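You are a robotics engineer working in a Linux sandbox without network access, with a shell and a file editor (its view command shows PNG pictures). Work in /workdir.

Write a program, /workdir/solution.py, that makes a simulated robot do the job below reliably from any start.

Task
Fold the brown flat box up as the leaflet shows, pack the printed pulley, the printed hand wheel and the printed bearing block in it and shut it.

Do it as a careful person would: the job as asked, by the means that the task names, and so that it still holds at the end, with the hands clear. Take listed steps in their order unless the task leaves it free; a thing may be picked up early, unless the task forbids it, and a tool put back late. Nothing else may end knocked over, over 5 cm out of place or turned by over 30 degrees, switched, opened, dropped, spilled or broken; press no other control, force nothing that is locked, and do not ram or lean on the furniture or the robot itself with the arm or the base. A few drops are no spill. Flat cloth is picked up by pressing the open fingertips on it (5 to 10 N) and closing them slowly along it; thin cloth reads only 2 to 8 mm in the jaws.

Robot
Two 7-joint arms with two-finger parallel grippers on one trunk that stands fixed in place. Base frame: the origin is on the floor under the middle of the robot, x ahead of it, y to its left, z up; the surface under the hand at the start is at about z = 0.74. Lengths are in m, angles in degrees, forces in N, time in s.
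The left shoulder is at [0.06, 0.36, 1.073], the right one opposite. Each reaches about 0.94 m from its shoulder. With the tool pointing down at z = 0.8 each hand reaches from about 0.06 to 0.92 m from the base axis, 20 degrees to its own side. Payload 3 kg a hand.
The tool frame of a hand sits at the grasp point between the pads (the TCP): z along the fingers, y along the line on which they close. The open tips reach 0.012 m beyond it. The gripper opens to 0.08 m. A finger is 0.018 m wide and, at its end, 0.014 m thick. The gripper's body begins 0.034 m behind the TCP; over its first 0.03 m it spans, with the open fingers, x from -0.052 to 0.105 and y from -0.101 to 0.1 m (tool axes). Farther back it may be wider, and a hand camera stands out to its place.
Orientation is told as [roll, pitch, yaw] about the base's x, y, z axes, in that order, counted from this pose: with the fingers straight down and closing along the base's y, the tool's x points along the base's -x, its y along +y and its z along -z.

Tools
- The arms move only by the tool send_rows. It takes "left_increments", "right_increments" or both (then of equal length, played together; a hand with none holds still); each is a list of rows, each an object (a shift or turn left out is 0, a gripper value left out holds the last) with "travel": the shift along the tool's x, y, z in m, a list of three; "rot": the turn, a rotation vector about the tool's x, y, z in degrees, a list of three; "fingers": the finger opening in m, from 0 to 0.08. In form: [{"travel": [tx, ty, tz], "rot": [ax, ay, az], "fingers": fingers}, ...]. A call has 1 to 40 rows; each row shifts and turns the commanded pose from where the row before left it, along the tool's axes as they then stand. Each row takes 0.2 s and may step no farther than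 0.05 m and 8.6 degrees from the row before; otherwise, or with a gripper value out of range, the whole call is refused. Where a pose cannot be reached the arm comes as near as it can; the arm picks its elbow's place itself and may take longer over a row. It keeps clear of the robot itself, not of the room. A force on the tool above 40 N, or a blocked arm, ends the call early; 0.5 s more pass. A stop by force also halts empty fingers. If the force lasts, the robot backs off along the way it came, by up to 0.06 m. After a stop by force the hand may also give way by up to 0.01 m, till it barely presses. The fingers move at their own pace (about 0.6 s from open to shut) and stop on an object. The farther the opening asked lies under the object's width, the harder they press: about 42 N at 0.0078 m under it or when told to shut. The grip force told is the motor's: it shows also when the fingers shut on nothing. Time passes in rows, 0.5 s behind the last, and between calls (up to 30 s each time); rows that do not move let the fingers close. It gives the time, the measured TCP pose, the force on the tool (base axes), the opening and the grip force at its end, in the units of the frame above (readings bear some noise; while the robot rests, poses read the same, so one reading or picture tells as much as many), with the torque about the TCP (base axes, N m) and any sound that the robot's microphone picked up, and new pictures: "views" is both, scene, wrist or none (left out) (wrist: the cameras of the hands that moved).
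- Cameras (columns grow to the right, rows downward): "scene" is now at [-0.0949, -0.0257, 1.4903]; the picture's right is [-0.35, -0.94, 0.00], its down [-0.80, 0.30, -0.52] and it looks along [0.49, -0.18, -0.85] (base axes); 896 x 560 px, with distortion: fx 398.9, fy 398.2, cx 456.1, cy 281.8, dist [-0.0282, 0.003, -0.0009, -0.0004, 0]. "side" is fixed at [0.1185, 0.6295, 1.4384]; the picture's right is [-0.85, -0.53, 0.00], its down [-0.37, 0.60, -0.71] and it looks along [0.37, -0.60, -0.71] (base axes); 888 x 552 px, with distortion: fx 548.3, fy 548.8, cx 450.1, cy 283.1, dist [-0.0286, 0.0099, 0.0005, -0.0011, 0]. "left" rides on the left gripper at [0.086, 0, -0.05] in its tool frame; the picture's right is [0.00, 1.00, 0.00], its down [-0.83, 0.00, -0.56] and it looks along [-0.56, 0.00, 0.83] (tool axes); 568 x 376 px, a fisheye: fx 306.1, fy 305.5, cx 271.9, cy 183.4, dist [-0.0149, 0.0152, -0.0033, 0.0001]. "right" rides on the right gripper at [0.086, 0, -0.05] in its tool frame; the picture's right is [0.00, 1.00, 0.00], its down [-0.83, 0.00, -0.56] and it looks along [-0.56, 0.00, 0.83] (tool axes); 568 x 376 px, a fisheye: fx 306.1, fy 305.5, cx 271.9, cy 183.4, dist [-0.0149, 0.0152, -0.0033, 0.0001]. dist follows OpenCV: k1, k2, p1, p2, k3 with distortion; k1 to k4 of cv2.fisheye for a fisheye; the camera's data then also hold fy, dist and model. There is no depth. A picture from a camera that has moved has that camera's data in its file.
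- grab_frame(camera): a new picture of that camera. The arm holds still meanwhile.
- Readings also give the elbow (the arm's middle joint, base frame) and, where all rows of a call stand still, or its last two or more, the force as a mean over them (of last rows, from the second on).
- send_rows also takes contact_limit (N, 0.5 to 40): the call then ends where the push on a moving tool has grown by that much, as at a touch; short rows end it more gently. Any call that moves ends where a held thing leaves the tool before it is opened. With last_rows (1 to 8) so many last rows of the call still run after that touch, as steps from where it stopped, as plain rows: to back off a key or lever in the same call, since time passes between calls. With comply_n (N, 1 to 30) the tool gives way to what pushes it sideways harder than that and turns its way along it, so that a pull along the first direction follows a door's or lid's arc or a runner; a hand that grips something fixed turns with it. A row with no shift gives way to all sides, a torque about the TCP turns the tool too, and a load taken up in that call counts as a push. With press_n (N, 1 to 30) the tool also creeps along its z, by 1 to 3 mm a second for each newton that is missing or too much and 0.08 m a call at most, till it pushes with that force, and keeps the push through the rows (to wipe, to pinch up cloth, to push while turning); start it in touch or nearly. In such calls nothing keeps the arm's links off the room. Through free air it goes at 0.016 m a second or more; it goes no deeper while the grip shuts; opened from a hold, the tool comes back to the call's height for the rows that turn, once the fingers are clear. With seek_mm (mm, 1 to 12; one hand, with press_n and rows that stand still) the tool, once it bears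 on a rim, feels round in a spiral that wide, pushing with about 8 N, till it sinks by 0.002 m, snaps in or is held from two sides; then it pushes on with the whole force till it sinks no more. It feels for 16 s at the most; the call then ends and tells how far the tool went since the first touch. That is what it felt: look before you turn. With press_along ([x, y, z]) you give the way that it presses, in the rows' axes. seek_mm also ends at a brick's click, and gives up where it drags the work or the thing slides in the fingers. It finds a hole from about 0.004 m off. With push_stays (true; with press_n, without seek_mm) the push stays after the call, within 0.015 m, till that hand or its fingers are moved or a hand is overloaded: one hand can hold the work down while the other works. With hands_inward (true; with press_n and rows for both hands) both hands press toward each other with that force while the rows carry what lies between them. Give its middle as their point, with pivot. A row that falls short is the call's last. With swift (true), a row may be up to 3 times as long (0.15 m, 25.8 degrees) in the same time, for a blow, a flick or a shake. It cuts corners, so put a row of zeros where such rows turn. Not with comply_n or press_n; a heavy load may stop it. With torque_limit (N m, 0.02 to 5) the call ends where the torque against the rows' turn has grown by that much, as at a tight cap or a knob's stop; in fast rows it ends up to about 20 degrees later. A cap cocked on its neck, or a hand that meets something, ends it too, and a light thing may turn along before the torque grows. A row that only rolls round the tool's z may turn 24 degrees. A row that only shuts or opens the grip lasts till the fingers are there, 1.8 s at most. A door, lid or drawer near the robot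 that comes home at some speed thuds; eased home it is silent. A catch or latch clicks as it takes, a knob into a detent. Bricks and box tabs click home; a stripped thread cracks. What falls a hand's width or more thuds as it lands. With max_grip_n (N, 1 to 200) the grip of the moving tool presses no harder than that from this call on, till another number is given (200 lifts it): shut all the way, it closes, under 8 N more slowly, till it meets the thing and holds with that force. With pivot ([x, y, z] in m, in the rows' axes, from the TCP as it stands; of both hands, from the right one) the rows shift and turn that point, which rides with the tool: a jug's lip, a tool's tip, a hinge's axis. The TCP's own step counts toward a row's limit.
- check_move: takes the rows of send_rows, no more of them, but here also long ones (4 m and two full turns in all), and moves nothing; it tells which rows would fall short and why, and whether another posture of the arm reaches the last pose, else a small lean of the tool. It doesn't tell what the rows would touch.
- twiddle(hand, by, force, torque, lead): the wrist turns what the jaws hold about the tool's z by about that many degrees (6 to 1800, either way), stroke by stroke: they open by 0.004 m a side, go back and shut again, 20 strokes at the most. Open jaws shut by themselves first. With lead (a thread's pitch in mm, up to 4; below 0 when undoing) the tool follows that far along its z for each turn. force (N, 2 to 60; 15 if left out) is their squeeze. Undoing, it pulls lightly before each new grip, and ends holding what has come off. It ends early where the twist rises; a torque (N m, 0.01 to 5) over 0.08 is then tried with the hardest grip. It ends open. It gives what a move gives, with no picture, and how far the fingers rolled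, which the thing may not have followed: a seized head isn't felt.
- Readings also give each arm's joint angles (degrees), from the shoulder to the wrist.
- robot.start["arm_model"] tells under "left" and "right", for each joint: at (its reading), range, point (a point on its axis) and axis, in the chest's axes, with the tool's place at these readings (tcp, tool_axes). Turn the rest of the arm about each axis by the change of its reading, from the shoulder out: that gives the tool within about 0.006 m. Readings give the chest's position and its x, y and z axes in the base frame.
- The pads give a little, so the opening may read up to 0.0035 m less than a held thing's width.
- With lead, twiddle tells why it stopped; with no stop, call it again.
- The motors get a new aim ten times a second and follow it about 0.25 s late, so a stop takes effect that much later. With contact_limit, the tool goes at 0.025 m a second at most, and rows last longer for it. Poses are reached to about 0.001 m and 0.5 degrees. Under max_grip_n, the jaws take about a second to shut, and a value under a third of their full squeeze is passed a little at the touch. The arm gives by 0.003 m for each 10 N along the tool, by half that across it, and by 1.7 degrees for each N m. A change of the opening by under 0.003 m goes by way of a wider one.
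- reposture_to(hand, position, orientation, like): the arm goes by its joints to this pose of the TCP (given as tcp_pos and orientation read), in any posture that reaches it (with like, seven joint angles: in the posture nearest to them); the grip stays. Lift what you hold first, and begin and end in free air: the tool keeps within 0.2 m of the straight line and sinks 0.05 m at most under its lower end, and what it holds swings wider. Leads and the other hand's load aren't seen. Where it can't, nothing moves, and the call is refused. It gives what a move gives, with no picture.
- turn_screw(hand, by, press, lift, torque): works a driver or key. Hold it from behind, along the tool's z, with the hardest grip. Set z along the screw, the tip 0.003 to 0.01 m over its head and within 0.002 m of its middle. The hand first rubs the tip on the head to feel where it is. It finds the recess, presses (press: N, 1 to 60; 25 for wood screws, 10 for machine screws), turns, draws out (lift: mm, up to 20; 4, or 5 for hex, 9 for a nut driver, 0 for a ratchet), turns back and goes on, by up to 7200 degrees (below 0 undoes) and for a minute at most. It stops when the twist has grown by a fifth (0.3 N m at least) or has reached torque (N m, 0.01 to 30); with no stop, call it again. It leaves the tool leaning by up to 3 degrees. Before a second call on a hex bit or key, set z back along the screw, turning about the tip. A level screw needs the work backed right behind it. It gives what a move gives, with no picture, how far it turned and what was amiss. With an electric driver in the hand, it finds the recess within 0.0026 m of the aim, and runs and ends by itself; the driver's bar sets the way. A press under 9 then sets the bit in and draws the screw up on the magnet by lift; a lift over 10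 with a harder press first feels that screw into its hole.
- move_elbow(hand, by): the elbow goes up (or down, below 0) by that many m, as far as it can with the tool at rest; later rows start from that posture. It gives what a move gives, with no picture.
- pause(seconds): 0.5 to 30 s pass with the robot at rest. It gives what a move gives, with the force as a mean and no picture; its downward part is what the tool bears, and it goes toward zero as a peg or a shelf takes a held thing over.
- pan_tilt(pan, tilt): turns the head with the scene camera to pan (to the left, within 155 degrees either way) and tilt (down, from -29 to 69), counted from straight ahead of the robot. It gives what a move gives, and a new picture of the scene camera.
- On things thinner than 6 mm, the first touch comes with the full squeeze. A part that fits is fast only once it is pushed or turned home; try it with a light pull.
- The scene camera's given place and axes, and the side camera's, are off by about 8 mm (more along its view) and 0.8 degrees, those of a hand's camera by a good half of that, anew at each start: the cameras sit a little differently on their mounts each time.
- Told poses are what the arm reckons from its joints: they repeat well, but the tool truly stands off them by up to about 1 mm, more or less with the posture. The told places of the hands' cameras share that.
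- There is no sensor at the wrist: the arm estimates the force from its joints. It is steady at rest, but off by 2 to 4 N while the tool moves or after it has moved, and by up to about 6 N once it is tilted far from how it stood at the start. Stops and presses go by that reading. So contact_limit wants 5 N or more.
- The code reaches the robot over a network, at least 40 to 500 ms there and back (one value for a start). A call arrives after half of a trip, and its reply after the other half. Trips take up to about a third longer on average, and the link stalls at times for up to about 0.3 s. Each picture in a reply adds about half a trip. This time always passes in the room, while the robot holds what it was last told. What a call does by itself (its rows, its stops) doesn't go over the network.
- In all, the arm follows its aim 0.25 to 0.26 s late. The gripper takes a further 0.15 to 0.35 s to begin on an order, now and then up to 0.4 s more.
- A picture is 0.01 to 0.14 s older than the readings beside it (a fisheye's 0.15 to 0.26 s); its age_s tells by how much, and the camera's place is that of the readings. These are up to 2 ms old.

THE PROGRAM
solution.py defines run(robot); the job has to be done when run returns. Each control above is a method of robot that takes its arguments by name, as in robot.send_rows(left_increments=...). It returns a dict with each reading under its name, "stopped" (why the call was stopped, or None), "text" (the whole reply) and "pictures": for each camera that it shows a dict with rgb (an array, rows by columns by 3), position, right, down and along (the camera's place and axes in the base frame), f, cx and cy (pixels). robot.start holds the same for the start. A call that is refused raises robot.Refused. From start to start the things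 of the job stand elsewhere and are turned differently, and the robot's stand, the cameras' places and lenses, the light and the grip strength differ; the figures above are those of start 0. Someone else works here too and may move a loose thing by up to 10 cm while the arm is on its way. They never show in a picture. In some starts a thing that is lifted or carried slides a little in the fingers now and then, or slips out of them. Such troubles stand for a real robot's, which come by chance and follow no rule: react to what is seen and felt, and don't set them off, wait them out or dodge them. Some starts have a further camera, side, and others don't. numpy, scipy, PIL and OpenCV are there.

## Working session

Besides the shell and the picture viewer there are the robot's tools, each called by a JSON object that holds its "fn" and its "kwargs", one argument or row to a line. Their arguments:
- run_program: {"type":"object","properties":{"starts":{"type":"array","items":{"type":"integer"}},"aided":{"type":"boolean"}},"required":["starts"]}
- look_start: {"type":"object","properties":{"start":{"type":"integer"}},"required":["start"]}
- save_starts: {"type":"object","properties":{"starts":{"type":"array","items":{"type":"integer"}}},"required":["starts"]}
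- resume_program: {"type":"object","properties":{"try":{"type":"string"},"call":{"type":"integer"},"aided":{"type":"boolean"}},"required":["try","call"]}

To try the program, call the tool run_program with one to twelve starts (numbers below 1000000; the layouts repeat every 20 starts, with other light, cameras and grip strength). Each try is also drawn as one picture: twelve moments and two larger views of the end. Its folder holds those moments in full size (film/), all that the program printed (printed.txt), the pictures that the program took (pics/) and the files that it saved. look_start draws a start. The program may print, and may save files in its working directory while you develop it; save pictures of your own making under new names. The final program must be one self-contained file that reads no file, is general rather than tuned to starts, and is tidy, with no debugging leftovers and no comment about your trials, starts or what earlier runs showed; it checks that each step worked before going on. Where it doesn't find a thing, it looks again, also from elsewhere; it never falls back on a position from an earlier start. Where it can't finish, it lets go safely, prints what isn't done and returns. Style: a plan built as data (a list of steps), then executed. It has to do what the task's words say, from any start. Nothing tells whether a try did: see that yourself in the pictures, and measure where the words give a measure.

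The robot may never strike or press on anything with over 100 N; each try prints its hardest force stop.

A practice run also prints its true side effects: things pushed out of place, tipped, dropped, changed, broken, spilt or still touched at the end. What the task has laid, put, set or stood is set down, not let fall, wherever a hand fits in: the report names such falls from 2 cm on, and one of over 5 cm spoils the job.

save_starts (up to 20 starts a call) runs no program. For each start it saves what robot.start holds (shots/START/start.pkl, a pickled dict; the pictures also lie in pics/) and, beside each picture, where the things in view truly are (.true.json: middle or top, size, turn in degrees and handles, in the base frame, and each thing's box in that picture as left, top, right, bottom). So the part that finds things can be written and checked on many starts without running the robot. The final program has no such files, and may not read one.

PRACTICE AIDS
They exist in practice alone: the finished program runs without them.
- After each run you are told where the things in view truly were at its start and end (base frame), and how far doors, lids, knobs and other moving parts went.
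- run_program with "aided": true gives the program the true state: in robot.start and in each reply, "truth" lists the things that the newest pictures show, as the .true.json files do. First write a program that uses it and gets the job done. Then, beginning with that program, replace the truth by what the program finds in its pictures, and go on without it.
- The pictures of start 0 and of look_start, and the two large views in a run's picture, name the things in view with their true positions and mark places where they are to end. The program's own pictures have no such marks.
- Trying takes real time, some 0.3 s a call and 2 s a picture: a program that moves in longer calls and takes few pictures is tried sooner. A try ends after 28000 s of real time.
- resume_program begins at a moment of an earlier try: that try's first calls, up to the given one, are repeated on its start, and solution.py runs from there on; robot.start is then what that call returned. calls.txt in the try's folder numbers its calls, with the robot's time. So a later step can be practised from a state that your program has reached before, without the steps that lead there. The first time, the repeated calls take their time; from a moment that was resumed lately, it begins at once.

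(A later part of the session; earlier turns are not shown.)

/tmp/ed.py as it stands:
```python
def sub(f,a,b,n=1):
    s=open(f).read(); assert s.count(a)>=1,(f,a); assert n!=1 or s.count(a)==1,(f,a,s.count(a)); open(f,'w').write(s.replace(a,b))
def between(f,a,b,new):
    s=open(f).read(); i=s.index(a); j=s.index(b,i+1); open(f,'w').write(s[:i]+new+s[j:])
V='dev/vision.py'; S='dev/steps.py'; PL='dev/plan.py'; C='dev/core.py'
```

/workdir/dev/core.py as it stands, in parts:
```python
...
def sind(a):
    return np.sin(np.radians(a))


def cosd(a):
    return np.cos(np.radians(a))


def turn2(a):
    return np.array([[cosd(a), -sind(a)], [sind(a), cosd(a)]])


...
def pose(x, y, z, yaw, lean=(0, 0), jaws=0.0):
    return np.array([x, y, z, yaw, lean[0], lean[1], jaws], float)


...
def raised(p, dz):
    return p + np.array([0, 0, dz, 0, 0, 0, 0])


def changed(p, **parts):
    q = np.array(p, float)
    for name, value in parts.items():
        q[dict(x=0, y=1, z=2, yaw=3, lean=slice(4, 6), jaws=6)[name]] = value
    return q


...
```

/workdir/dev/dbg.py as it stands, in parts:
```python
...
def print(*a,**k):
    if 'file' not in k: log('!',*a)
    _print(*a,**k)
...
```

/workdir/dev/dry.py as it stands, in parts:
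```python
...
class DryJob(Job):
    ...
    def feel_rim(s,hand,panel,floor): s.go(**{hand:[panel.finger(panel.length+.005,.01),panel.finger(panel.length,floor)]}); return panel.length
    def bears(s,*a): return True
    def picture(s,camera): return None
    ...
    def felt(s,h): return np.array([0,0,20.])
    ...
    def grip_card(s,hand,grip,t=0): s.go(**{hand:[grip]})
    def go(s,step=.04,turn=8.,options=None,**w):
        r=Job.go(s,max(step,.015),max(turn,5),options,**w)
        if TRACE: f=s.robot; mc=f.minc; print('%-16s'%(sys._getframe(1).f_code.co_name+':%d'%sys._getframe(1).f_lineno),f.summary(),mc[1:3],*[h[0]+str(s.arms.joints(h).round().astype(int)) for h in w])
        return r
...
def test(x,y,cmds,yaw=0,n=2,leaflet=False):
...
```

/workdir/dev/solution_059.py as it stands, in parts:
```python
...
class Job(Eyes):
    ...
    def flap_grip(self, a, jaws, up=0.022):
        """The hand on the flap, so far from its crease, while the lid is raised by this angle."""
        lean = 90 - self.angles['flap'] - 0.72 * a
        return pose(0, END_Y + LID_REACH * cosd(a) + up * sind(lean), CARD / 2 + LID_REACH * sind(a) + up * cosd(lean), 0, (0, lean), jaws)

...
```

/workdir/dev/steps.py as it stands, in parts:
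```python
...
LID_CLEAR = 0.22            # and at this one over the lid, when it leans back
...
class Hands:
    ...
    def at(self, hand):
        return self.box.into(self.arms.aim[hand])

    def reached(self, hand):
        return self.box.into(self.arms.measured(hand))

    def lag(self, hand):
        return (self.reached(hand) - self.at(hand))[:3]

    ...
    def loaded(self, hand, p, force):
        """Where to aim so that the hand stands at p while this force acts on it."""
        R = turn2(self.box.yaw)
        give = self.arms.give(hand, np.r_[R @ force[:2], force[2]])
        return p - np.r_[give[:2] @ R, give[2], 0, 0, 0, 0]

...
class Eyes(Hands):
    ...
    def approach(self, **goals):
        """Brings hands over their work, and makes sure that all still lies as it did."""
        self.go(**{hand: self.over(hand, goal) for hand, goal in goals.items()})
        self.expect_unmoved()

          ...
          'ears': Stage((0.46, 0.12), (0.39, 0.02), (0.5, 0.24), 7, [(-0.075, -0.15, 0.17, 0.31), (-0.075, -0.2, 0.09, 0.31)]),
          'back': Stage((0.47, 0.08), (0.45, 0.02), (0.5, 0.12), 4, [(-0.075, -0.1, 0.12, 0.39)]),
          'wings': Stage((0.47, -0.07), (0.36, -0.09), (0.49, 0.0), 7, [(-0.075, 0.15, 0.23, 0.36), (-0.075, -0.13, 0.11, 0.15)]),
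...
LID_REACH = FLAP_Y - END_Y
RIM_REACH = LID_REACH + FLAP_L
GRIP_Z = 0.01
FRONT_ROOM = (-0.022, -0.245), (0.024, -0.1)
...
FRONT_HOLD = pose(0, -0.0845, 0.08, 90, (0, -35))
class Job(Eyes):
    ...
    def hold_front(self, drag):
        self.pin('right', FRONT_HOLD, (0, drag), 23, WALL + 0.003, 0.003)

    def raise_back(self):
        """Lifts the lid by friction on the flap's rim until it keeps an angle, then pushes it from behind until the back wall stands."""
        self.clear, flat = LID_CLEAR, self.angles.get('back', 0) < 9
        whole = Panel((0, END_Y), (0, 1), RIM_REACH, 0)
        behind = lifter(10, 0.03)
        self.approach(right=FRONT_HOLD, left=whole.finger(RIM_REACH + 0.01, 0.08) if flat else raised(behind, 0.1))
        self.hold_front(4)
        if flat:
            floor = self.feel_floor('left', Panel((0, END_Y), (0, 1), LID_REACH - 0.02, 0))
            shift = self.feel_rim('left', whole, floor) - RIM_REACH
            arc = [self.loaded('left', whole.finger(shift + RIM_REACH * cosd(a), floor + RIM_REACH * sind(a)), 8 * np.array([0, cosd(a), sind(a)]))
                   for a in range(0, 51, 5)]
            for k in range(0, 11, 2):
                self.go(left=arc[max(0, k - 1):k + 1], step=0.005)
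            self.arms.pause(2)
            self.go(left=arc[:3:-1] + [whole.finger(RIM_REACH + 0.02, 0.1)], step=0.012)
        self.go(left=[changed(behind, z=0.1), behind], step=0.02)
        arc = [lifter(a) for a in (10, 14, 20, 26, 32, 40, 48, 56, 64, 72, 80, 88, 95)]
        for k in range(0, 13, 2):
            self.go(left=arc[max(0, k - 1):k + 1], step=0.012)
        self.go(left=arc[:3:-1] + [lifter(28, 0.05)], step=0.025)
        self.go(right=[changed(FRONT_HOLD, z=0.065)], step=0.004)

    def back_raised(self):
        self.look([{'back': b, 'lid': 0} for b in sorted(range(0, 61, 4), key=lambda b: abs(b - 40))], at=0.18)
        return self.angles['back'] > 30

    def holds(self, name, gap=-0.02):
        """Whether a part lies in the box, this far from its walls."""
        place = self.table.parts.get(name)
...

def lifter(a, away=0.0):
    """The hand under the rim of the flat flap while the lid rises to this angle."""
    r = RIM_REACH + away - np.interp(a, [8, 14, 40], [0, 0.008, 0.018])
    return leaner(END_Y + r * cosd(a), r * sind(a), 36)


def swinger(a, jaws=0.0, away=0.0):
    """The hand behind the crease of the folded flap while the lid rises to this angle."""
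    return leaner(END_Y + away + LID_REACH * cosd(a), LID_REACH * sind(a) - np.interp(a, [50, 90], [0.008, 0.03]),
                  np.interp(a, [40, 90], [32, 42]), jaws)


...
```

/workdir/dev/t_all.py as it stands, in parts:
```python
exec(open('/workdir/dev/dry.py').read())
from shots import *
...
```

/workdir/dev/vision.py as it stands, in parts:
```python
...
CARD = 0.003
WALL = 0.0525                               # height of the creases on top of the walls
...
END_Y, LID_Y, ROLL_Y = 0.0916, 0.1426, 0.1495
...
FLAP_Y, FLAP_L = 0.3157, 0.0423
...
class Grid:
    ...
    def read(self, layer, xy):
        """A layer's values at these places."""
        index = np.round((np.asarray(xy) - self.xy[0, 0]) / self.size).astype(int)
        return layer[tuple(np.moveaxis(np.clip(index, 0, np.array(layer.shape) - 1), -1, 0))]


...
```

```bash
cd /workdir
python3 - <<'P'
exec(open('/tmp/ed.py').read())
between(S,"    def raise_back(self):","    def back_raised(self):",'''    def raise_back(self):
        """Tips the box forward so that the other hand can take the flap; sets it down again and swings the back wall up."""
        back, lid = self.angles.get('back', 0), self.angles.get('lid', 0)
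        self.clear, tip = LID_CLEAR, max(0, 16 - 0.6 * back - 0.5 * lid)
        taken = np.array([back - 1, lid - 1, tip])
        self.approach(right=FRONT_HOLD, left=flap_grip(*taken, 0.06, 0.05))
        self.hold_front(0)
        pinned = self.at('right')

        def holder(a, drag):
            y, z = (turn2(a) - np.eye(2)) @ (CARD, WALL + CARD)
            return self.loaded('right', pinned + np.array([0, y, z, 0, 0, 0, 0]), np.array([0, -drag - 23 * sind(a), 0]))

        self.go(right=[holder(a, -2) for a in np.linspace(0, tip, 5)], step=0.0015)
        self.go(left=[flap_grip(*taken, 0.06)], step=0.012)
        self.grip_card('left', flap_grip(*taken))
        way = np.linspace((*taken, -2), (max(back, 13), lid + 11, 0, 5), 15)
        for part in (way[:5], way[5:10], way[10:]):
            self.go(left=[flap_grip(*p[:3]) for p in part], right=[holder(*p[2:]) for p in part])
        for top in (28, 43, 58, 73, 88):
            if top > back:
                self.go(left=[flap_grip(top - a, lid + 9) for a in (10, 5, 0)], step=0.015)
            if self.felt('right')[2] < 10 or self.reached('right')[2] < WALL:
                break
        self.go(left=[flap_grip(a, lid + 9 * (a - top / 2) / (top / 2)) for a in np.linspace(top, top / 2, 6)], step=0.025)
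        self.go(left=[flap_grip(top / 2, lid, 0, 0.06)], right=[holder(0, 0)])
        self.go(left=[flap_grip(top / 2, lid, 0, 0.06, 0.06)], right=[changed(FRONT_HOLD, z=0.065)], step=0.012)

''')
between(S,"def lifter(a, away=0.0):","def swinger(",'''def flap_grip(back, lid, tip=0.0, jaws=0.0, away=0.0):
    """The hand in line with the flat flap, at these angles of the creases and with the box tipped over its front edge."""
    edge, lean = np.array([-END_Y - CARD / 2, 0]), min(67, 94 - tip - back - lid)
    point = (END_Y, CARD / 2) + turn2(back) @ ((LID_Y - END_Y, 0) + turn2(lid) @ (FLAP_Y + 0.02 - LID_Y, 0))
    y, z = edge + turn2(tip) @ (point - edge) + away * np.array([sind(lean), cosd(lean)])
    return pose(0, y, z, 0, (0, lean), jaws)


''')
sub(S,"RIM_REACH = LID_REACH + FLAP_L\n","")
sub(S,"[(-0.075, -0.1, 0.12, 0.39)]","[(-0.075, -0.1, 0.12, 0.33)]")
sub('dev/dry.py',"    def bears(","    def reached(s,h): return raised(Job.reached(s,h),.01)\n    def lag(s,h): return np.zeros(3)\n    def bears(")
P
cat > /tmp/t2.py <<'P'
exec(open('/workdir/dev/dry.py').read())
TRACE=True
print(test(.47,.08,['j.raise_back()']))
TRACE=False
for x,y,yaw in((.47,.12,0),(.43,.02,0),(.43,.12,4),(.45,.14,-4),(.5,.14,4),(.5,.02,-4),(.52,0,4)):
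    print(x,y,yaw,test(x,y,['j.raise_back()'],yaw))
P
OMP_NUM_THREADS=1 python3 /tmp/t2.py | sed 's/(np.int64(\([0-9]*\)), np.int64(\([0-9]*\)))/\1,\2/' | cut -c1-150
```

```text
approach:771     c388 a388 f438 s 0 j34 w 15 9,21 r[   5   25   35  133   72   15 -124] l[-62  26  28 130  41  77 -61]
pin:6            c437 a437 f443 s 0 j43 w 13 125,29 r[   5   30   35  131   75   13 -129]
raise_back:1061  c437 a437 f444 s 0 j41 w 13 125,29 r[   3   29   35  133   75   13 -130]
raise_back:1062  c408 a411 f414 s 0 j40 w 71 125,129 l[-60  27  30 134  45  71 -62]
grip_card:22     c415 a417 f414 s 0 j40 w 71 125,129 l[-60  27  30 134  45  71 -62]
raise_back:1066  c411 a415 f413 s 0 j40 w 13 125,129 l[-59  28  30 134  45  70 -63] r[   4   29   35  132   75   13 -130]
raise_back:1066  c403 a411 f409 s 0 j40 w 13 125,129 l[-59  29  30 133  45  70 -63] r[   4   29   35  132   75   13 -129]
raise_back:1066  c394 a404 f402 s 0 j41 w 12 125,129 l[-59  30  30 133  45  68 -63] r[   5   30   35  131   74   12 -128]
raise_back:1069  c350 a350 f353 s 0 j33 w 65 40,29 l[-57  14  35 141  49  65 -59]
raise_back:1069  c276 a276 f284 s 0 j27 w 61 40,29 l[-52  -5  41 147  53  61 -48]
raise_back:1069  c197 a197 f207 s 0 j25 w 57 40,29 l[-46 -19  48 149  51  57 -33]
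raise_back:1069  c114 a114 f123 s 0 j26 w 55 40,29 l[-44 -27  59 146  44  55 -15]
raise_back:1069  c 33 a 33 f 34 s 0 j29 w 55 40,29 l[-49 -32  74 138  33  58   3]
raise_back:1072  c 33 a 33 f 34 s 0 j25 w 55 40,29 l[-52   3  35 144  52  64 -54]
raise_back:1073  c312 a312 f318 s 0 j30 w 13 40,29 l[-52   3  35 144  52  64 -54] r[   5   30   35  131   75   13 -129]
raise_back:1074  c324 a324 f330 s 0 j30 w 13 40,29 l[-55   0  32 141  47  72 -53] r[   5   28   35  132   74   13 -127]
rest:601         c363 a363 f369 s 0 j33 w 17 40,29 l[ -52    1   36  133   -1   46 -105] r[-12  -1  19 136   1  45 -83]
c9000 a9000 f9000 s 0 j99 w 99
0.47 0.12 0 c 39 a 39 f 40 s 0 j26 w  8
0.43 0.02 0 c 30 a 30 f 25 s 0 j19 w 20
0.43 0.12 4 c 33 a 33 f 35 s 0 j16 w 10
0.45 0.14 -4 c 33 a 33 f 35 s 0 j25 w  0
0.5 0.14 4 c 57 a 57 f 53 s 0 j28 w 11
0.5 0.02 -4 c 31 a 31 f 31 s 0 j34 w 17
0.52 0 4 c 34 a 34 f 35 s 0 j24 w 23
```

```bash
cd /workdir && ls && ls dev && wc -l dev/core.py dev/vision.py dev/steps.py dev/plan.py && cat dev/build.sh
```

```text
__pycache__
dev
pics
runs
shots
solution.py
start0
both.py
build.sh
cam.py
clr.py
core.py
core_v3.py
core_v4.py
core_v5.py
core_v6.py
core_v7.py
core_v8.py
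ctrl.npy
dbg.py
dbg_v3.py
dry.py
e1.py
e2.py
e3.py
e4.py
e5.py
e6.py
e7.py
e8.py
e9.py
fake.py
faults.py
fitk.py
fitprobe.py
fitprobe2.py
fitprobe3.py
keyposes.py
kin.py
layouts.txt
lib0.py
lib1.py
m0.png
m1.png
montage.py
pairs.py
plan.py
plan_v5.py
plan_v6.py
plan_v7.py
plan_v8.py
shots.py
show.sh
solution_058.py
solution_059.py
steps.py
steps_v1.py
steps_v2.py
steps_v3.py
steps_v4.py
steps_v5.py
steps_v6.py
steps_v7.py
steps_v8.py
t_all.py
t_fake.py
t_fake2.py
t_look.py
t_trace.py
vis.py
vision.py
vision_v4.py
vision_v5.py
vision_v6.py
vision_v7.py
vision_v8.py
x1.py
  181 dev/core.py
  340 dev/vision.py
  845 dev/steps.py
   50 dev/plan.py
 1416 total
#!/bin/bash
# build.sh final | build.sh dev [UNTIL [RUN:CALL ...]] : dev = with logging; RUN:CALL = moments that may be resumed (RUN like 049_start22)
cd /workdir
if [ "$1" = final ]; then cat dev/core.py dev/vision.py dev/steps.py dev/plan.py > solution.py; python3 -m py_compile solution.py; exit; fi
shift
python3 - "$@" > /tmp/head.py <<'P'
import sys,json,glob,os,re
print()
if sys.argv[1:] and sys.argv[1]: print('UNTIL=%s'%sys.argv[1])
if os.environ.get('TRIES'): print('ATTEMPTS=%s'%os.environ['TRIES'])
S=[]
for a in sys.argv[2:]:
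    run,call=a.split(':'); call=int(call); d=glob.glob('runs/%s*'%run)[0]
    st=[j for j in map(json.loads,open(d+'/state.jsonl')) if j['call']<=call][-1]
    m=re.search(r'^-- %d \w+ \n(.*?)(?=^-- |\Z)'%call,open(d+'/text.txt').read(),re.S|re.M); c=m and re.search(r'clock: ([\d.]+)',m.group(1))
    k=call
    while not c:
        k-=1; c=re.search(r'^-- %d \w+ \nclock: ([\d.]+)'%k,open(d+'/text.txt').read(),re.M)
    S.append((float(c.group(1)),call,st))
print('STATES=%r'%S)
P
cat dev/core.py dev/vision.py dev/steps.py dev/plan.py /tmp/head.py dev/dbg.py $EXTRA > solution.py; python3 -m py_compile solution.py
```

```bash
cd /workdir && cat dev/steps.py
```

```text
# ---------------------------------------------------------------- the hands, in the box's frame

CLEAR = 0.13                # finger ends at this height pass over the walls
LID_CLEAR = 0.22            # and at this one over the lid, when it leans back
REST = {'left': pose(0.55, 0.5, 0.96, -90), 'right': pose(0.55, -0.3, 0.96, 90)}
POSTURE = {'left': [-55, 1, 39, 133, 0, 46, -106], 'right': [-12, -1, 19, 136, 0, 45, -83]}
AWAY = {'left': 1, 'right': -1}
OTHER = {'left': 'right', 'right': 'left'}


class Panel:
    """A flat panel as one finger works on it: `crease` is the point of its crease in line with the finger."""

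    def __init__(self, crease, outward, length, yaw, face=FINGER_Y):
        self.crease, self.outward = np.array(crease, float), np.array(outward, float)
        self.length, self.yaw, self.face = length, yaw, face

    def finger(self, out, up, lean=(0, 0)):
        """The hand with its foremost lower edge so far out from the crease and so high."""
        p = pose(*(self.crease + self.outward * (out + self.face)), up, self.yaw, lean)
        return raised(p, corner_drop(p))


class Hands:
    """Moves and touches that the steps are made of."""

    def __init__(self, robot):
        self.robot, self.arms, self.box, self.gripper, self.clear = robot, Arms(robot), Frame(0, 0, 0), None, CLEAR

    def at(self, hand):
        return self.box.into(self.arms.aim[hand])

    def reached(self, hand):
        return self.box.into(self.arms.measured(hand))

    def lag(self, hand):
        return (self.reached(hand) - self.at(hand))[:3]

    def felt(self, hand):
        force = self.arms.force(hand)
        return np.r_[force[:2] @ turn2(self.box.yaw), force[2]]

    def go(self, step=0.04, turn=8.0, options=None, **ways):
        """Moves hands along poses; tells whether a touch that was asked for ended the move.

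        A jolt, or a thing that leaves the jaws, stops both hands; they take up their work again slowly, after a jolt only once."""
        ways, options, jolts = {hand: [self.box.out(p) for p in poses] for hand, poses in ways.items()}, options or {}, 0
        for _ in range(4):
            stopped = self.arms.move(ways, step, turn, **options)
            if 'out of reach' in self.arms.last['text']:
                raise Trouble('a pose is out of reach')
            if not stopped or self.arms.touched():
                return bool(stopped)
            jolts += 'left the tool' not in stopped
            if jolts > 1:
                break
            undone, step = self.arms.undone, min(step, 0.008)
            for hand in set(HANDS) - set(ways):
                self.arms.move({hand: undone[hand]}, 0.004)
            ways = {hand: undone[hand] for hand in ways}
        raise Trouble(f'a move was cut short: {stopped}')

    def over(self, hand, goal, height=None):
        """The way up, across and down to a pose."""
        now, top = self.at(hand), max(height or self.clear, goal[2])
        return [changed(now, z=max(now[2], top)), changed(goal, z=top), goal]

    def easy_yaw(self, hand, yaw):
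        """Of a yaw and its opposite, the one nearer to the middle of the wrist's range, as the arm stands."""
        middle = self.at(hand)[3] - AWAY[hand] * (self.arms.joints(hand)[6] + 45)
        return middle + (yaw - middle + 90) % 180 - 90

    def rest(self, *hands, height=None):
        """Takes hands up and out of the way, and their arms back to the usual posture."""
        ways = {hand: [changed(self.at(hand), z=max(height or self.clear, self.at(hand)[2])), self.box.into(REST[hand])]
                for hand in hands if np.abs(self.arms.aim[hand] - REST[hand]).max() > 1e-6}
        if ways:
            self.go(**ways)
        self.gripper = None
        for hand in ways:
            if np.abs(self.arms.joints(hand) - POSTURE[hand]).max() > 12 or np.abs(self.lag(hand)).max() > 0.003:
                self.arms.reposture(hand, REST[hand], POSTURE[hand])

    def let_go(self):
        """Sets down what a hand carries, opens what grips, and draws both hands up."""
        for hand in HANDS:
            self.arms.settle(hand)
            gripping = hand == self.gripper and self.arms.width(hand) - self.at(hand)[6] > 0.0012
            if gripping and self.arms.width(hand) > 0.03:
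                self.arms.move({hand: [self.box.out(changed(self.at(hand), z=0.01))]}, contact_limit=7)
            if gripping:
                self.arms.move({hand: [changed(self.arms.aim[hand], jaws=min(0.08, self.arms.width(hand) + 0.045))]},
                               max_grip_n=200)
        self.arms.move({hand: [raised(self.arms.aim[hand], np.clip(0.2 - self.at(hand)[2], 0.01, 0.13))] for hand in HANDS}, step=0.015)

    def loaded(self, hand, p, force):
        """Where to aim so that the hand stands at p while this force acts on it."""
        R = turn2(self.box.yaw)
        give = self.arms.give(hand, np.r_[R @ force[:2], force[2]])
        return p - np.r_[give[:2] @ R, give[2], 0, 0, 0, 0]

    def pin(self, hand, spot, drag=(0, 0), newtons=26, level=CARD, hover=0.002):
        """Presses the card on the table and keeps on pressing; drags on it against the other hand's push."""
        want = np.r_[-np.array(drag, float), newtons]
        self.arms.settle(hand)
        self.go(**{hand: [changed(spot, z=level + corner_drop(spot) + hover)]}, step=0.02)
        idle, touch = self.felt(hand), changed(spot, z=level + 0.5 * corner_drop(spot))
        way = [touch, self.loaded(hand, touch, 0.8 * want)]
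        for _ in range(4):
            self.go(**{hand: way}, step=0.004)
            lack = want - (self.felt(hand) - idle)
            if np.abs(lack).max() < 3:
                return
            way = [self.loaded(hand, way[-1], np.clip(lack, -9, 9))]
        if abs(lack[2]) > 7:
            raise Trouble('the card could not be held down')

    def feel_floor(self, hand, panel):
        """A height just clear of the table, from a light touch on the flat panel."""
        spot = panel.finger(panel.length - 0.012, 0)
        self.go(**{hand: [changed(spot, z=self.at(hand)[2]), changed(spot, z=CARD + 0.003)]}, step=0.015)
        self.arms.settle(hand)
        for depth in (0.0015, 0.003, 0.0045):
            self.go(**{hand: [changed(spot, z=CARD - depth)]}, step=0.0015)
            top = self.reached(hand)[2]
            if top - (CARD - depth) > 0.0012:
                self.go(**{hand: [changed(spot, z=0.008)]})
                return top - CARD + 0.0009
        raise Trouble('no card under the fingers')

    def feel_rim(self, hand, panel, floor):
        """Comes down beside a panel and in until it touches; tells how far out its rim is."""
        outside = panel.length + 0.005
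        self.go(**{hand: [panel.finger(outside, np.clip(self.at(hand)[2], 0.008, 0.04)), panel.finger(outside, floor + 0.0015)]},
                step=0.015)
        self.arms.settle(hand)
        self.go(**{hand: [panel.finger(outside, floor)]}, step=0.001)
        idle = self.felt(hand)
        for out in panel.length - np.arange(0, 0.0121, 0.002):
            self.go(**{hand: [panel.finger(out, floor)]}, step=0.0015)
            lag = self.lag(hand)[:2] @ panel.outward
            if lag / 0.0004 + (self.felt(hand) - idle)[:2] @ panel.outward > 5.5:
                return out + lag
        raise Trouble('the rim of a panel was not felt')

    def bears(self, hand, panel):
        """Whether a panel holds the hand back from moving inward."""
        return (self.lag(hand) / 0.0004 + self.felt(hand))[:2] @ panel.outward > 3

    def lift_panel(self, hand, panel, floor, top=34, bite=11, hold=0):
        """Lifts a flat panel by friction on its rim, so that it keeps a small angle; tells how far off its rim lay."""
        for lower in (0, 0.0002, 0.0003, 0.0003, 0.0004, 0.0004):
            shift = self.feel_rim(hand, panel, floor - lower) - panel.length
            way = []
            for a in np.linspace(0, top, 7):
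                p = panel.finger(shift + panel.length * cosd(a), floor - lower + panel.length * sind(a))
                way.append(self.loaded(hand, p, np.r_[panel.outward * bite, -0.25 * bite * (a > 0)]))
            self.go(**{hand: way}, step=0.0025)
            held = self.bears(hand, panel)
            if held and hold:
                self.arms.pause(hold)
            self.go(**{hand: [panel.finger(panel.length + 0.008, panel.length * sind(top))]}, step=0.015)
            if held:
                return shift
        raise Trouble('a panel could not be lifted')

    def sweep_panel(self, hand, panel, floor, top, reach, lean=(0, 0), start=10, hold=6, firmly=False):
        """Pushes a lifted panel over and holds it there until the crease has set; `firmly` presses it to its stop."""
        L = panel.length
        shift = self.feel_rim(hand, panel, floor) - L * cosd(start) if start < 20 else 0
        if abs(shift) > 0.008:
            raise Trouble('a panel is not where it was')
        way = []
        for a in np.linspace(start, top, int((top - start) / 10) + 2):
            if a < 90:
                out, up = L * cosd(a) + CARD / 2 * sind(a), np.clip(L * sind(a) - 0.008, floor + 0.001, reach)
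                if start >= 20:
                    up = min(up, np.interp(a, [55, 88], [0.012, reach]))
                force = np.r_[panel.outward * np.interp(a, [20, 60], [10, 6]), np.interp(a, [20, 70], [-2, 0])]
            else:
                out, up = reach * cosd(a) + CARD / 2 * sind(a), CARD / 2 + reach * sind(a) - CARD / 2 * cosd(a)
                out -= firmly * np.interp(a, [100, top], [0, 0.005])
                force = 0.2 / reach * np.r_[panel.outward * sind(a), -cosd(a)]
            p = panel.finger(shift + out, up, np.array(lean) * np.interp(out, [0.01, 0.035], [1, 0]))
            way.append((a, self.loaded(hand, p, force)))
        self.go(**{hand: [p for a, p in way]}, step=0.007)
        for _ in range(4 * firmly):
            if self.lag(hand)[2] < 0.005:
                self.go(**{hand: [raised(self.at(hand), -0.0025)]}, step=0.0025)
        self.arms.pause(hold)
        self.go(**{hand: [way[-1][1]]}, step=0.003)
        self.go(**{hand: [p for a, p in way[::-1] if a >= 70] + [panel.finger(L + 0.008, reach + 0.005)]}, step=0.015)

    def start_panel(self, hand, panel, top, reach, lean=(0, 0), hold=2):
        """Folds a panel that lies flat."""
        self.go(**{hand: [panel.finger(panel.length + 0.006, 0.04)]})
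        floor = self.feel_floor(hand, panel)
        self.lift_panel(hand, panel, floor)
        self.sweep_panel(hand, panel, floor, top, reach, lean, hold=hold)

    def finish_panel(self, hand, panel, top, reach, lean, **how):
        """Folds on a panel that stands up a little."""
        self.go(**{hand: [panel.finger(panel.length + 0.008, 0.04), panel.finger(panel.length + 0.008, 0.01)]})
        self.sweep_panel(hand, panel, 0.004, top, reach, lean, start=25, **how)


# ---------------------------------------------------------------- looking

HEAD_AIMS = ((8, 52), (25, 45), (-15, 52))
VIEW_HEIGHT, VIEW_LEAN, VIEW_REACH, VIEW_LIMIT = 0.18, 22, 0.68, (0.8, 0.32)


class Eyes(Hands):
    """Keeps the box's place and the angles of its panels up to date."""

    def __init__(self, robot):
        super().__init__(robot)
        self.angles, self.mounts = {}, {camera: np.zeros(6) for camera in MOUNT_SPREAD}
        self.scene, self.table, self.head, self.lost = None, None, None, False

    def picture(self, camera):
        around = (0.5, 0.1)
        if camera != 'scene':
            around = self.arms.aim[camera][:2]
            self.arms.pause(0.5)
        return Picture(camera, self.robot.grab_frame(camera=camera)['pictures'][camera], self.mounts, around)

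    def view(self, target, yaw=0):
        """A picture from the right hand's camera, looking down on a place on the table from as near as it reaches."""
        ahead = turn2(yaw) @ (1, 0)
        tips = np.minimum(target + 0.027 * ahead, VIEW_LIMIT)
        wrist = tips + 0.11 * ahead - SHOULDER['right']
        back = wrist * min(0, VIEW_REACH / np.linalg.norm(wrist) - 1)
        lid = np.clip((self.box.local(target)[1] - END_Y) * np.tan(np.radians(self.angles.get('back', 0))), 0, 0.16)
        goal = pose(*(tips + 0.45 * back), TABLE_Z + VIEW_HEIGHT + lid, yaw, VIEW_LEAN * ahead + 110 * back, 0.08)
        self.go(right=self.over('right', self.box.into(goal)))
        return self.picture('right')

    def expect_unmoved(self):
        """Raises if card or a part shows where the last look had bare table."""
        scene = self.picture('scene')
        fresh = np.max([scene.card()] + [6 * scene.shade(part) for part in PARTS.values()], axis=0) * self.scene.bare()
        if cv2.morphologyEx(fresh, cv2.MORPH_OPEN, np.ones((2, 2), np.uint8)).sum() > 80:
            raise Trouble('something on the table has been moved')

    def approach(self, **goals):
        """Brings hands over their work, and makes sure that all still lies as it did."""
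        self.go(**{hand: self.over(hand, goal) for hand, goal in goals.items()})
        self.expect_unmoved()

    def scan(self, near, reach, turn, shapes, calibrate=False):
        """Finds the box with the scene camera, which turns elsewhere if it must."""
        self.rest(*HANDS)
        for aim in sorted(HEAD_AIMS, key=lambda aim: aim != self.head):
            if aim != self.head:
                self.head = aim
                self.arms.take(self.robot.pan_tilt(pan=aim[0], tilt=aim[1]))
            self.scene = self.picture('scene')
            box, shape = search_box(self.scene, near, reach, turn, self.angles, shapes)
            box, _, _ = fit_box([self.scene], box, {**self.angles, **shape}, dict.fromkeys(shape, 12), calibrate, (0.03, 0.02, 0.012, 0.006))
            box, angles, share = recognise([self.scene], box, self.angles, shapes)
            if share > 0.5:
                return box, angles
        raise Trouble('the box was not found')

    def survey(self):
        """Finds the flat box, and corrects the cameras' mounts by its outline."""
        box, _ = self.scan(Frame(0.55, 0.1, 0), 0.5, 180, [{}], calibrate=True)
        box.yaw = wrap(box.yaw)
        pictures = [self.scene] + [self.view(box.point((0, 0.04)), yaw) for yaw in (180, 90, 0)]
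        self.rest('right')
        self.expect_unmoved()
        self.box, _, share = fit_box(pictures, box, {}, {}, True)
        if share < 0.5:
            raise Trouble('the pictures of the box do not agree')
        self.table = Table(self.scene, self.box, {})

    def found(self):
        return self.table is not None

    def look(self, shapes=({},), at=0.0):
        """Looks at the box anew. `shapes` are the angles that the last step may have left, the likeliest first.

        The hand's camera takes a closer look at this place along the box, unless that is None."""
        reach, turn = (0.3, 60) if self.lost else (0.15, 25)
        self.lost = True
        box, angles = self.scan(self.box, reach, turn, shapes)
        if at is not None:
< truncated lines 291-578 >
...t.width + (0.014 if inside else 0.028))
        fingers = np.array([(x, s * (jaws / 2 + y)) for x in (-FINGER_X, 0, FINGER_X) for y in np.linspace(0, FINGER_Y, 3) for s in (-1, 1)])
        card = np.vstack([rim[0] for rim in folded(self.box, self.angles).values()])
        walls = card[card[:, 2] > TABLE_Z + 0.008, :2]

        def merit(yaw):
            points = Frame(*place.xy, self.box.yaw + yaw).point(fingers)
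            room = min(self.table.room(points, name), np.linalg.norm(points[:, None] - walls, axis=2).min(initial=1) - 0.004, 0.012)
            return room + 0.01 * ROOM.read(self.table.top, points).mean() - 0.00005 * abs(yaw)

        yaws = range(-60, 121, 15) if part.length == part.width else [(place.yaw - self.box.yaw + 60) % 180 - 60]
        yaw, radial = max(yaws, key=merit), self.box.local(place.xy) - self.box.local(SHOULDER['right'])
        ahead = turn2(yaw) @ (1, 0)
        lean = np.interp(np.linalg.norm(radial), [0.28, 0.35], [13, 0]) * (ahead @ radial > 0)
        return pose(*self.box.local(place.xy), GRIP_Z + CARD * inside, yaw, lean * ahead, jaws)

    def spot_for(self, name):
        """A part's own place in the box, or the nearest one that is free for it and the fingers."""
        part = PARTS[name]
        points = np.vstack([outline_of(part), [(x, s * (part.width / 2 + 0.02)) for x in (-FINGER_X, FINGER_X) for s in (-1, 1)]])

        def merit(xy):
            room = min(self.table.room(self.box.point(xy + points), name), 0.08 - np.abs(xy + points).max(), 0.004)
            return room - 0.02 * np.linalg.norm(xy - part.place)

        return max(Grid((-0.05, -0.05), (0.051, 0.051), 0.004).xy.reshape(-1, 2), key=merit)

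    def spot_aside(self, name, points):
        """The nearest spot on the table that is well clear of its edge, the other parts, these points and the folding."""
        around = 0.045 * CIRCLE
        spots = [xy for xy in Grid((0.3, -0.45), (0.76, 0.1), 0.01).xy.reshape(-1, 2)
                 if 0.37 < np.linalg.norm(xy - SHOULDER['right']) < 0.72 and ROOM.read(self.table.top, xy + around).all()
                 and self.table.room(xy, name) > 0.055 and np.linalg.norm(points - xy, axis=1).min() > 0.05]
        if not spots:
            raise Trouble(f'there is no free spot for the {name}')
        return self.box.local(min(spots, key=lambda xy: np.linalg.norm(xy - self.table.parts[name].xy)
                                  + 10 * sum(crowding(place.local(xy)) for place in [self.box] + self.goals[-1:])))

    def pack(self, name):
        self.carry(name, self.spot_for(name), CARD)

    def carry(self, name, spot, level):
        """Picks a part up and sets it down at a spot of the box's frame."""
        part, place = PARTS[name], self.locate(name)
        for _ in range(4):
            grip = self.grip_for(name, place)
            self.go(right=self.over('right', changed(grip, z=0.062), 0.1))
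            seen = find_part(self.picture('right'), part, Grid(place.xy - 0.15, place.xy + 0.15, 0.001))
            if not seen:
                raise Trouble(f'the {name} is gone from under the hand')
            moved, place = np.linalg.norm(seen.xy - place.xy), seen
            if moved < 0.015:
                break
        else:
            raise Trouble(f'the {name} does not lie still')
        grip = self.grip_for(name, place)
        self.go(right=[changed(grip, z=0.062), changed(grip, z=0.032)], step=0.02)
        if self.go(right=[grip], step=0.005, options={'contact_limit': 8}):
            raise Trouble(f'the fingers met something beside the {name}')
        down = pose(*spot, GRIP_Z + level - 0.0005, 0, (np.hypot(*grip[4:6]), 0))
        self.gripper = 'right'
        across = np.linspace(changed(grip, jaws=0), down, 10)
        across[:, 2] = np.interp(np.abs(across[:, :2]).max(axis=1), [0.16, 0.22], [0.078, 0.045])
        for way, step in (([changed(grip, jaws=0)], 0.01), ([changed(grip, z=0.025, jaws=0)], 0.004), (across, 0.025), ([changed(down, z=0.036)], 0.02)):
            self.go(right=way, step=step)
            if abs(self.arms.width('right') - part.width) > 0.008:
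                raise Trouble(f'the {name} is not in the jaws')
        self.go(right=[down], step=0.004, options={'contact_limit': 7})
        opened = changed(self.at('right'), jaws=self.arms.width('right') + 0.012)
        self.go(right=[opened])
        self.go(right=[changed(opened, z=0.09)], step=0.025)

    def packed(self, *names):
        """Looks from above whether these parts lie in the box, clear of its walls."""
        self.look(at=None)
        above = self.view(self.box.xy)
        for name, part in PARTS.items():
            place = find_part(above, part, Grid(self.box.xy - 0.12, self.box.xy + 0.12, 0.001))
            if place and np.abs(self.box.local(place.xy)).max() < SIDE_X:
                self.table.parts[name] = place
        return all(self.holds(name, 0.005) for name in names)

    def repack(self):
        """Packs anew what has shifted against a wall or out of the box."""
        for _ in range(len(PARTS) + 1):
            if self.packed(*PARTS):
                return self.rest('right')
            self.pack(next(name for name in PARTS if not self.holds(name, 0.005)))
        raise Trouble('a part does not lie clear of the walls')

    def lid_arc(self, hand, spot):
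        """The way down to a spot of the lid, which gives way to the hand until it lies on the table."""
        r, over = spot[1] - END_Y, CARD + corner_drop(spot) + 0.002
        follow = np.array({'left': (0, -0.6), 'right': (0.25, -0.1)}[hand])
        return [changed(spot, y=END_Y + r * cosd(a) - over * sind(a), z=r * sind(a) + over * cosd(a), lean=spot[4:6] + follow * a)
                for a in np.linspace(self.angles['back'] + 12, 0, 8)]

    def lay_lid(self, holder, spot, drag, start, newtons=26):
        """Lays the lid back on the table and holds it there; brings the other hand to where it starts its work."""
        arc = self.lid_arc(holder, spot)
        if holder == 'left':
            wide = changed(self.at('left'), lean=(20, 0))
            self.go(left=[wide, changed(arc[0], x=wide[0], z=wide[2], lean=(20, 0))])
        self.approach(**{holder: arc[0]})
        self.go(**{holder: arc}, step=0.01)
        self.go(**{OTHER[holder]: self.over(OTHER[holder], start, CLEAR)})
        self.pin(holder, spot, drag, newtons)

    def release_lid(self, holder, spot):
        self.rest(OTHER[holder], height=CLEAR)
        arc = self.lid_arc(holder, spot)[::-1]
        self.go(**{holder: arc[:1]}, step=0.004)
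        self.go(**{holder: arc}, step=0.01)

    def fold_far_wing(self):
        hold, wing = pose(-0.018, 0.205, 0.03, 90, (-18, -8)), Panel((WING_X, 0.276), (1, 0), WING_L, -90)
        self.lay_lid('right', hold, (5, 0), changed(wing.finger(WING_L + 0.006, 0.1), y=0.33))
        if self.angles.get('far wing', 0) < 25:
            self.start_panel('left', wing, 156, 0.034, (0, 14), hold=6)
        else:
            self.finish_panel('left', wing, 160, 0.034, (0, 14))
        self.release_lid('right', hold)

    def fold_near_wing(self):
        near, wide = pose(0.014, 0.285, 0.03, 0, (14, 18)), pose(0.03, 0.302, 0.03, 0, (14, 18))
        wing = Panel((-WING_X, 0.212), (-1, 0), WING_L, 90)
        start = changed(wing.finger(WING_L + 0.006, 0.1), y=0.18)
        if self.angles.get('near wing', 0) < 25:
            self.lay_lid('left', near, (-5, 0), start)
            self.start_panel('right', wing, 68, 0.03)
            self.release_lid('left', near)
            self.look([{'near wing': a} for a in (40, 20, 0)], at=None)
        self.lay_lid('left', wide, (-3, 0), start, 28)
        self.finish_panel('right', wing, 162, 0.035, (0, -18))
        self.release_lid('left', wide)

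    def fold_flap(self):
        """Folds the flap only so far that it keeps some spring, with which it holds the lid shut."""
        hold = pose(0.025, 0.207, 0.03, 90, (0, -5))
        lifted, pushed = Panel((-0.028, FLAP_Y), (0, 1), FLAP_L, 0), Panel((0, FLAP_Y), (0, 1), FLAP_L, -90, FINGER_X)
        flat = self.angles.get('flap', 0) < 25
        start = (lifted if flat else pushed).finger(FLAP_L + 0.008, 0.06)
        self.lay_lid('right', hold, (0, 4), start)
        if flat:
            floor = self.feel_floor('left', lifted)
            self.lift_panel('left', lifted, floor)
            self.go(left=[changed(start, y=start[1] + 0.02, z=0.1), pushed.finger(FLAP_L + 0.02, 0.1), pushed.finger(FLAP_L + 0.008, 0.03)])
            self.sweep_panel('left', pushed, floor + 0.001, 114, 0.032, (0, 20))
        else:
            self.finish_panel('left', pushed, 116, 0.032, (0, 20))
        self.release_lid('right', hold)

    def opening(self):
        return 180 - self.angles.get('back', 0) - self.angles.get('lid', 0)

    def shut(self):
        """Shuts the lid from as far open as it stands, with the box held down by its front wall."""
        opening, start = self.opening(), min(45, 177 - self.opening())
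        if opening > 110:
            self.repack()
        self.approach(right=FRONT_HOLD if opening > 40 else changed(FRONT_HOLD, y=-0.15), left=swinger(start, 0, 0.03))
        if opening > 40:
            self.hold_front(2)
        if opening > 40 and self.angles['lid'] > 30:
            self.prop_back()
        else:
            self.lean_lid(start)
        self.tuck_flap()

    def lean_lid(self, start):
        """Pushes the lid from behind until the back wall stands and the lid leans over the box."""
        self.go(left=[swinger(a) for a in np.linspace(start, 60, 5)], step=0.012)
        self.go(left=[swinger(60, jaws) for jaws in np.arange(0.01, 0.081, 0.01)] + [swinger(a, 0.08) for a in (70, 80, 90)], step=0.012)
        self.go(left=[leaner(END_Y - r * cosd(a) + CARD / 2 * sind(a), WALL + r * sind(a) + CARD / 2 * cosd(a), 44, 0.08)
                      for a, r in ((80, 0.13), (70, 0.115), (60, 0.1), (50, 0.09), (45, 0.085))], step=0.008)
        self.go(left=[astride(40)], step=0.005)

    def prop_back(self):
        """Stands the back wall up under a lid that is creased already, and swings the other finger over the lid."""
        self.go(left=[propper(0.28, 0.07, -90), propper(0.22, 0.026, -90)])
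        arc = [(END_Y + CARD / 2 + 0.038 * cosd(a), 0.038 * sind(a)) for a in (40, 55, 70, 86)]
        self.go(left=[propper(*spot, -90) for spot in arc], step=0.006)
        self.go(left=[propper(*arc[-1], turn) for turn in range(-80, 1, 10)] + [astride(40)], step=0.005, turn=4)

    def tuck_flap(self):
        """Lowers the lid while the other hand pushes the flap in behind the front wall."""
        def lower(angles, newtons, **ways):
            self.go(left=[self.loaded('left', astride(a), np.array([0, 0.5, newtons])) for a in angles], **ways, step=0.003, turn=1.2)

        clear = changed(self.at('right'), z=0.061)
        self.go(right=[clear], step=0.004)
        self.go(right=[changed(clear, y=clear[1] - 0.015, z=0.068), changed(clear, y=-0.16, z=0.075), tucker(-0.15, 0.095)], step=0.015)
        self.arms.settle('right')
        lower((33, 26, 19), 3)
        self.go(right=[tucker(-0.118, 0.099)], step=0.01)
        self.go(right=[tucker(*spot) for spot in ((-0.112, 0.095), (-0.108, 0.086), (-0.104, 0.078), (-0.097, 0.071), (-0.088, 0.067), (-0.078, 0.065))],
                step=0.003)
        lower((16, 12), 5)
        lower((8,), 5, right=[tucker(-0.0805, 0.065), tucker(-0.083, 0.065)])
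        self.go(right=[tucker(-0.135, 0.065)], step=0.01)
        lower((4, 0, -2), 6)
        self.arms.pause(6)
        self.go(left=[raised(self.at('left'), 0.012)], step=0.002)
        self.go(left=[raised(self.at('left'), 0.08)], step=0.015)

    def is_shut(self):
        self.look([{'back': 90, 'lid': a, 'flap': 90} for a in (90, 85, 80, 70, 60, 45, 30, 15)]
                  + [{'back': b, 'lid': a} for b in range(80, -1, -10) for a in (60, 45, 30, 15, 0)], at=None)
        return self.angles['back'] > 80 and self.opening() < 4


def crowding(xy):
    """How far a part at these places in the box's frame reaches into the room that the folding needs."""
    x, y = np.moveaxis(xy, -1, 0)
    return np.maximum(0, y + np.interp(np.abs(x), [0.05, 0.07, 0.115, 0.135, 0.17, 0.2], [0.28, 0.24, 0.24, 0.18, 0.18, -1]))


def roller(y, z, lean=0, jaws=0.0):
    """The hand at the front wall, with the lower edge of its inner pad at y, z."""
    return pose(0, y - jaws / 2 * cosd(lean), z - jaws / 2 * sind(lean), 0, (0, -lean), jaws)


def pusher(a, floor=0.0, shift=0.0, jaws=0.0):
    """The hand under the front wall's rim while the wall rises to this angle."""
    r, lean = shift + np.interp(a, [0, 20, 45, 60, 100], [0.105, 0.101, 0.095, 0.092, 0.089]), np.interp(a, [30, 90], [0, 25])
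    return roller(-END_Y - r * cosd(a) - FINGER_Y * cosd(lean), floor + r * sind(a) - FINGER_Y * sind(lean), lean, jaws)


def leaner(y, z, lean, jaws=0.0):
    """The hand behind the lid, with the lower outer edge of its foremost finger at y, z."""
    span = FINGER_Y + jaws / 2
    return pose(0, y + span * cosd(lean), z - span * sind(lean), 0, (0, lean), jaws)


def flap_grip(back, lid, tip=0.0, jaws=0.0, away=0.0):
    """The hand in line with the flat flap, at these angles of the creases and with the box tipped over its front edge."""
    edge, lean = np.array([-END_Y - CARD / 2, 0]), min(67, 94 - tip - back - lid)
    point = (END_Y, CARD / 2) + turn2(back) @ ((LID_Y - END_Y, 0) + turn2(lid) @ (FLAP_Y + 0.02 - LID_Y, 0))
    y, z = edge + turn2(tip) @ (point - edge) + away * np.array([sind(lean), cosd(lean)])
    return pose(0, y, z, 0, (0, lean), jaws)


def swinger(a, jaws=0.0, away=0.0):
    """The hand behind the crease of the folded flap while the lid rises to this angle."""
    return leaner(END_Y + away + LID_REACH * cosd(a), LID_REACH * sind(a) - np.interp(a, [50, 90], [0.008, 0.03]),
                  np.interp(a, [40, 90], [32, 42]), jaws)


def tucker(y, z):
    """The hand before the front wall, with the foremost edge of its shut fingers at y, z."""
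    lean = 20
    return pose(0, y - FINGER_X * cosd(lean), z - FINGER_X * sind(lean), 90, (0, -lean))


def propper(y, z, turn):
    """The open hand behind the back wall, turned aside about its lower finger, whose foremost corner is at y, z."""
    p = pose(FINGER_X, y, z, turn, turn2(turn) @ (0, 44 + turn / 4) - (0, turn / 4.5), 0.08)
    return p - np.r_[axes_of(p) @ (-FINGER_X, 0.04, 0), 0, 0, 0, 0]


def astride(a):
    """The open hand with one finger behind the back wall and the other on the lid, which stands open by this angle.

    That finger slides back on the lid at first, so that the box does not creep forward."""
    r = np.interp(a, [-2, 8, 19, 40], [0.077, 0.067, 0.065, 0.072])
    y, z = END_Y - r * cosd(a) + CARD / 2 * sind(a), WALL + r * sind(a) + CARD / 2 * cosd(a)
    lean = np.degrees(np.arccos((END_Y + CARD / 2 - y) / 0.08))
    return pose(0, y + 0.04 * cosd(lean), z - 0.04 * sind(lean), 0, (0, lean), 0.08)
```

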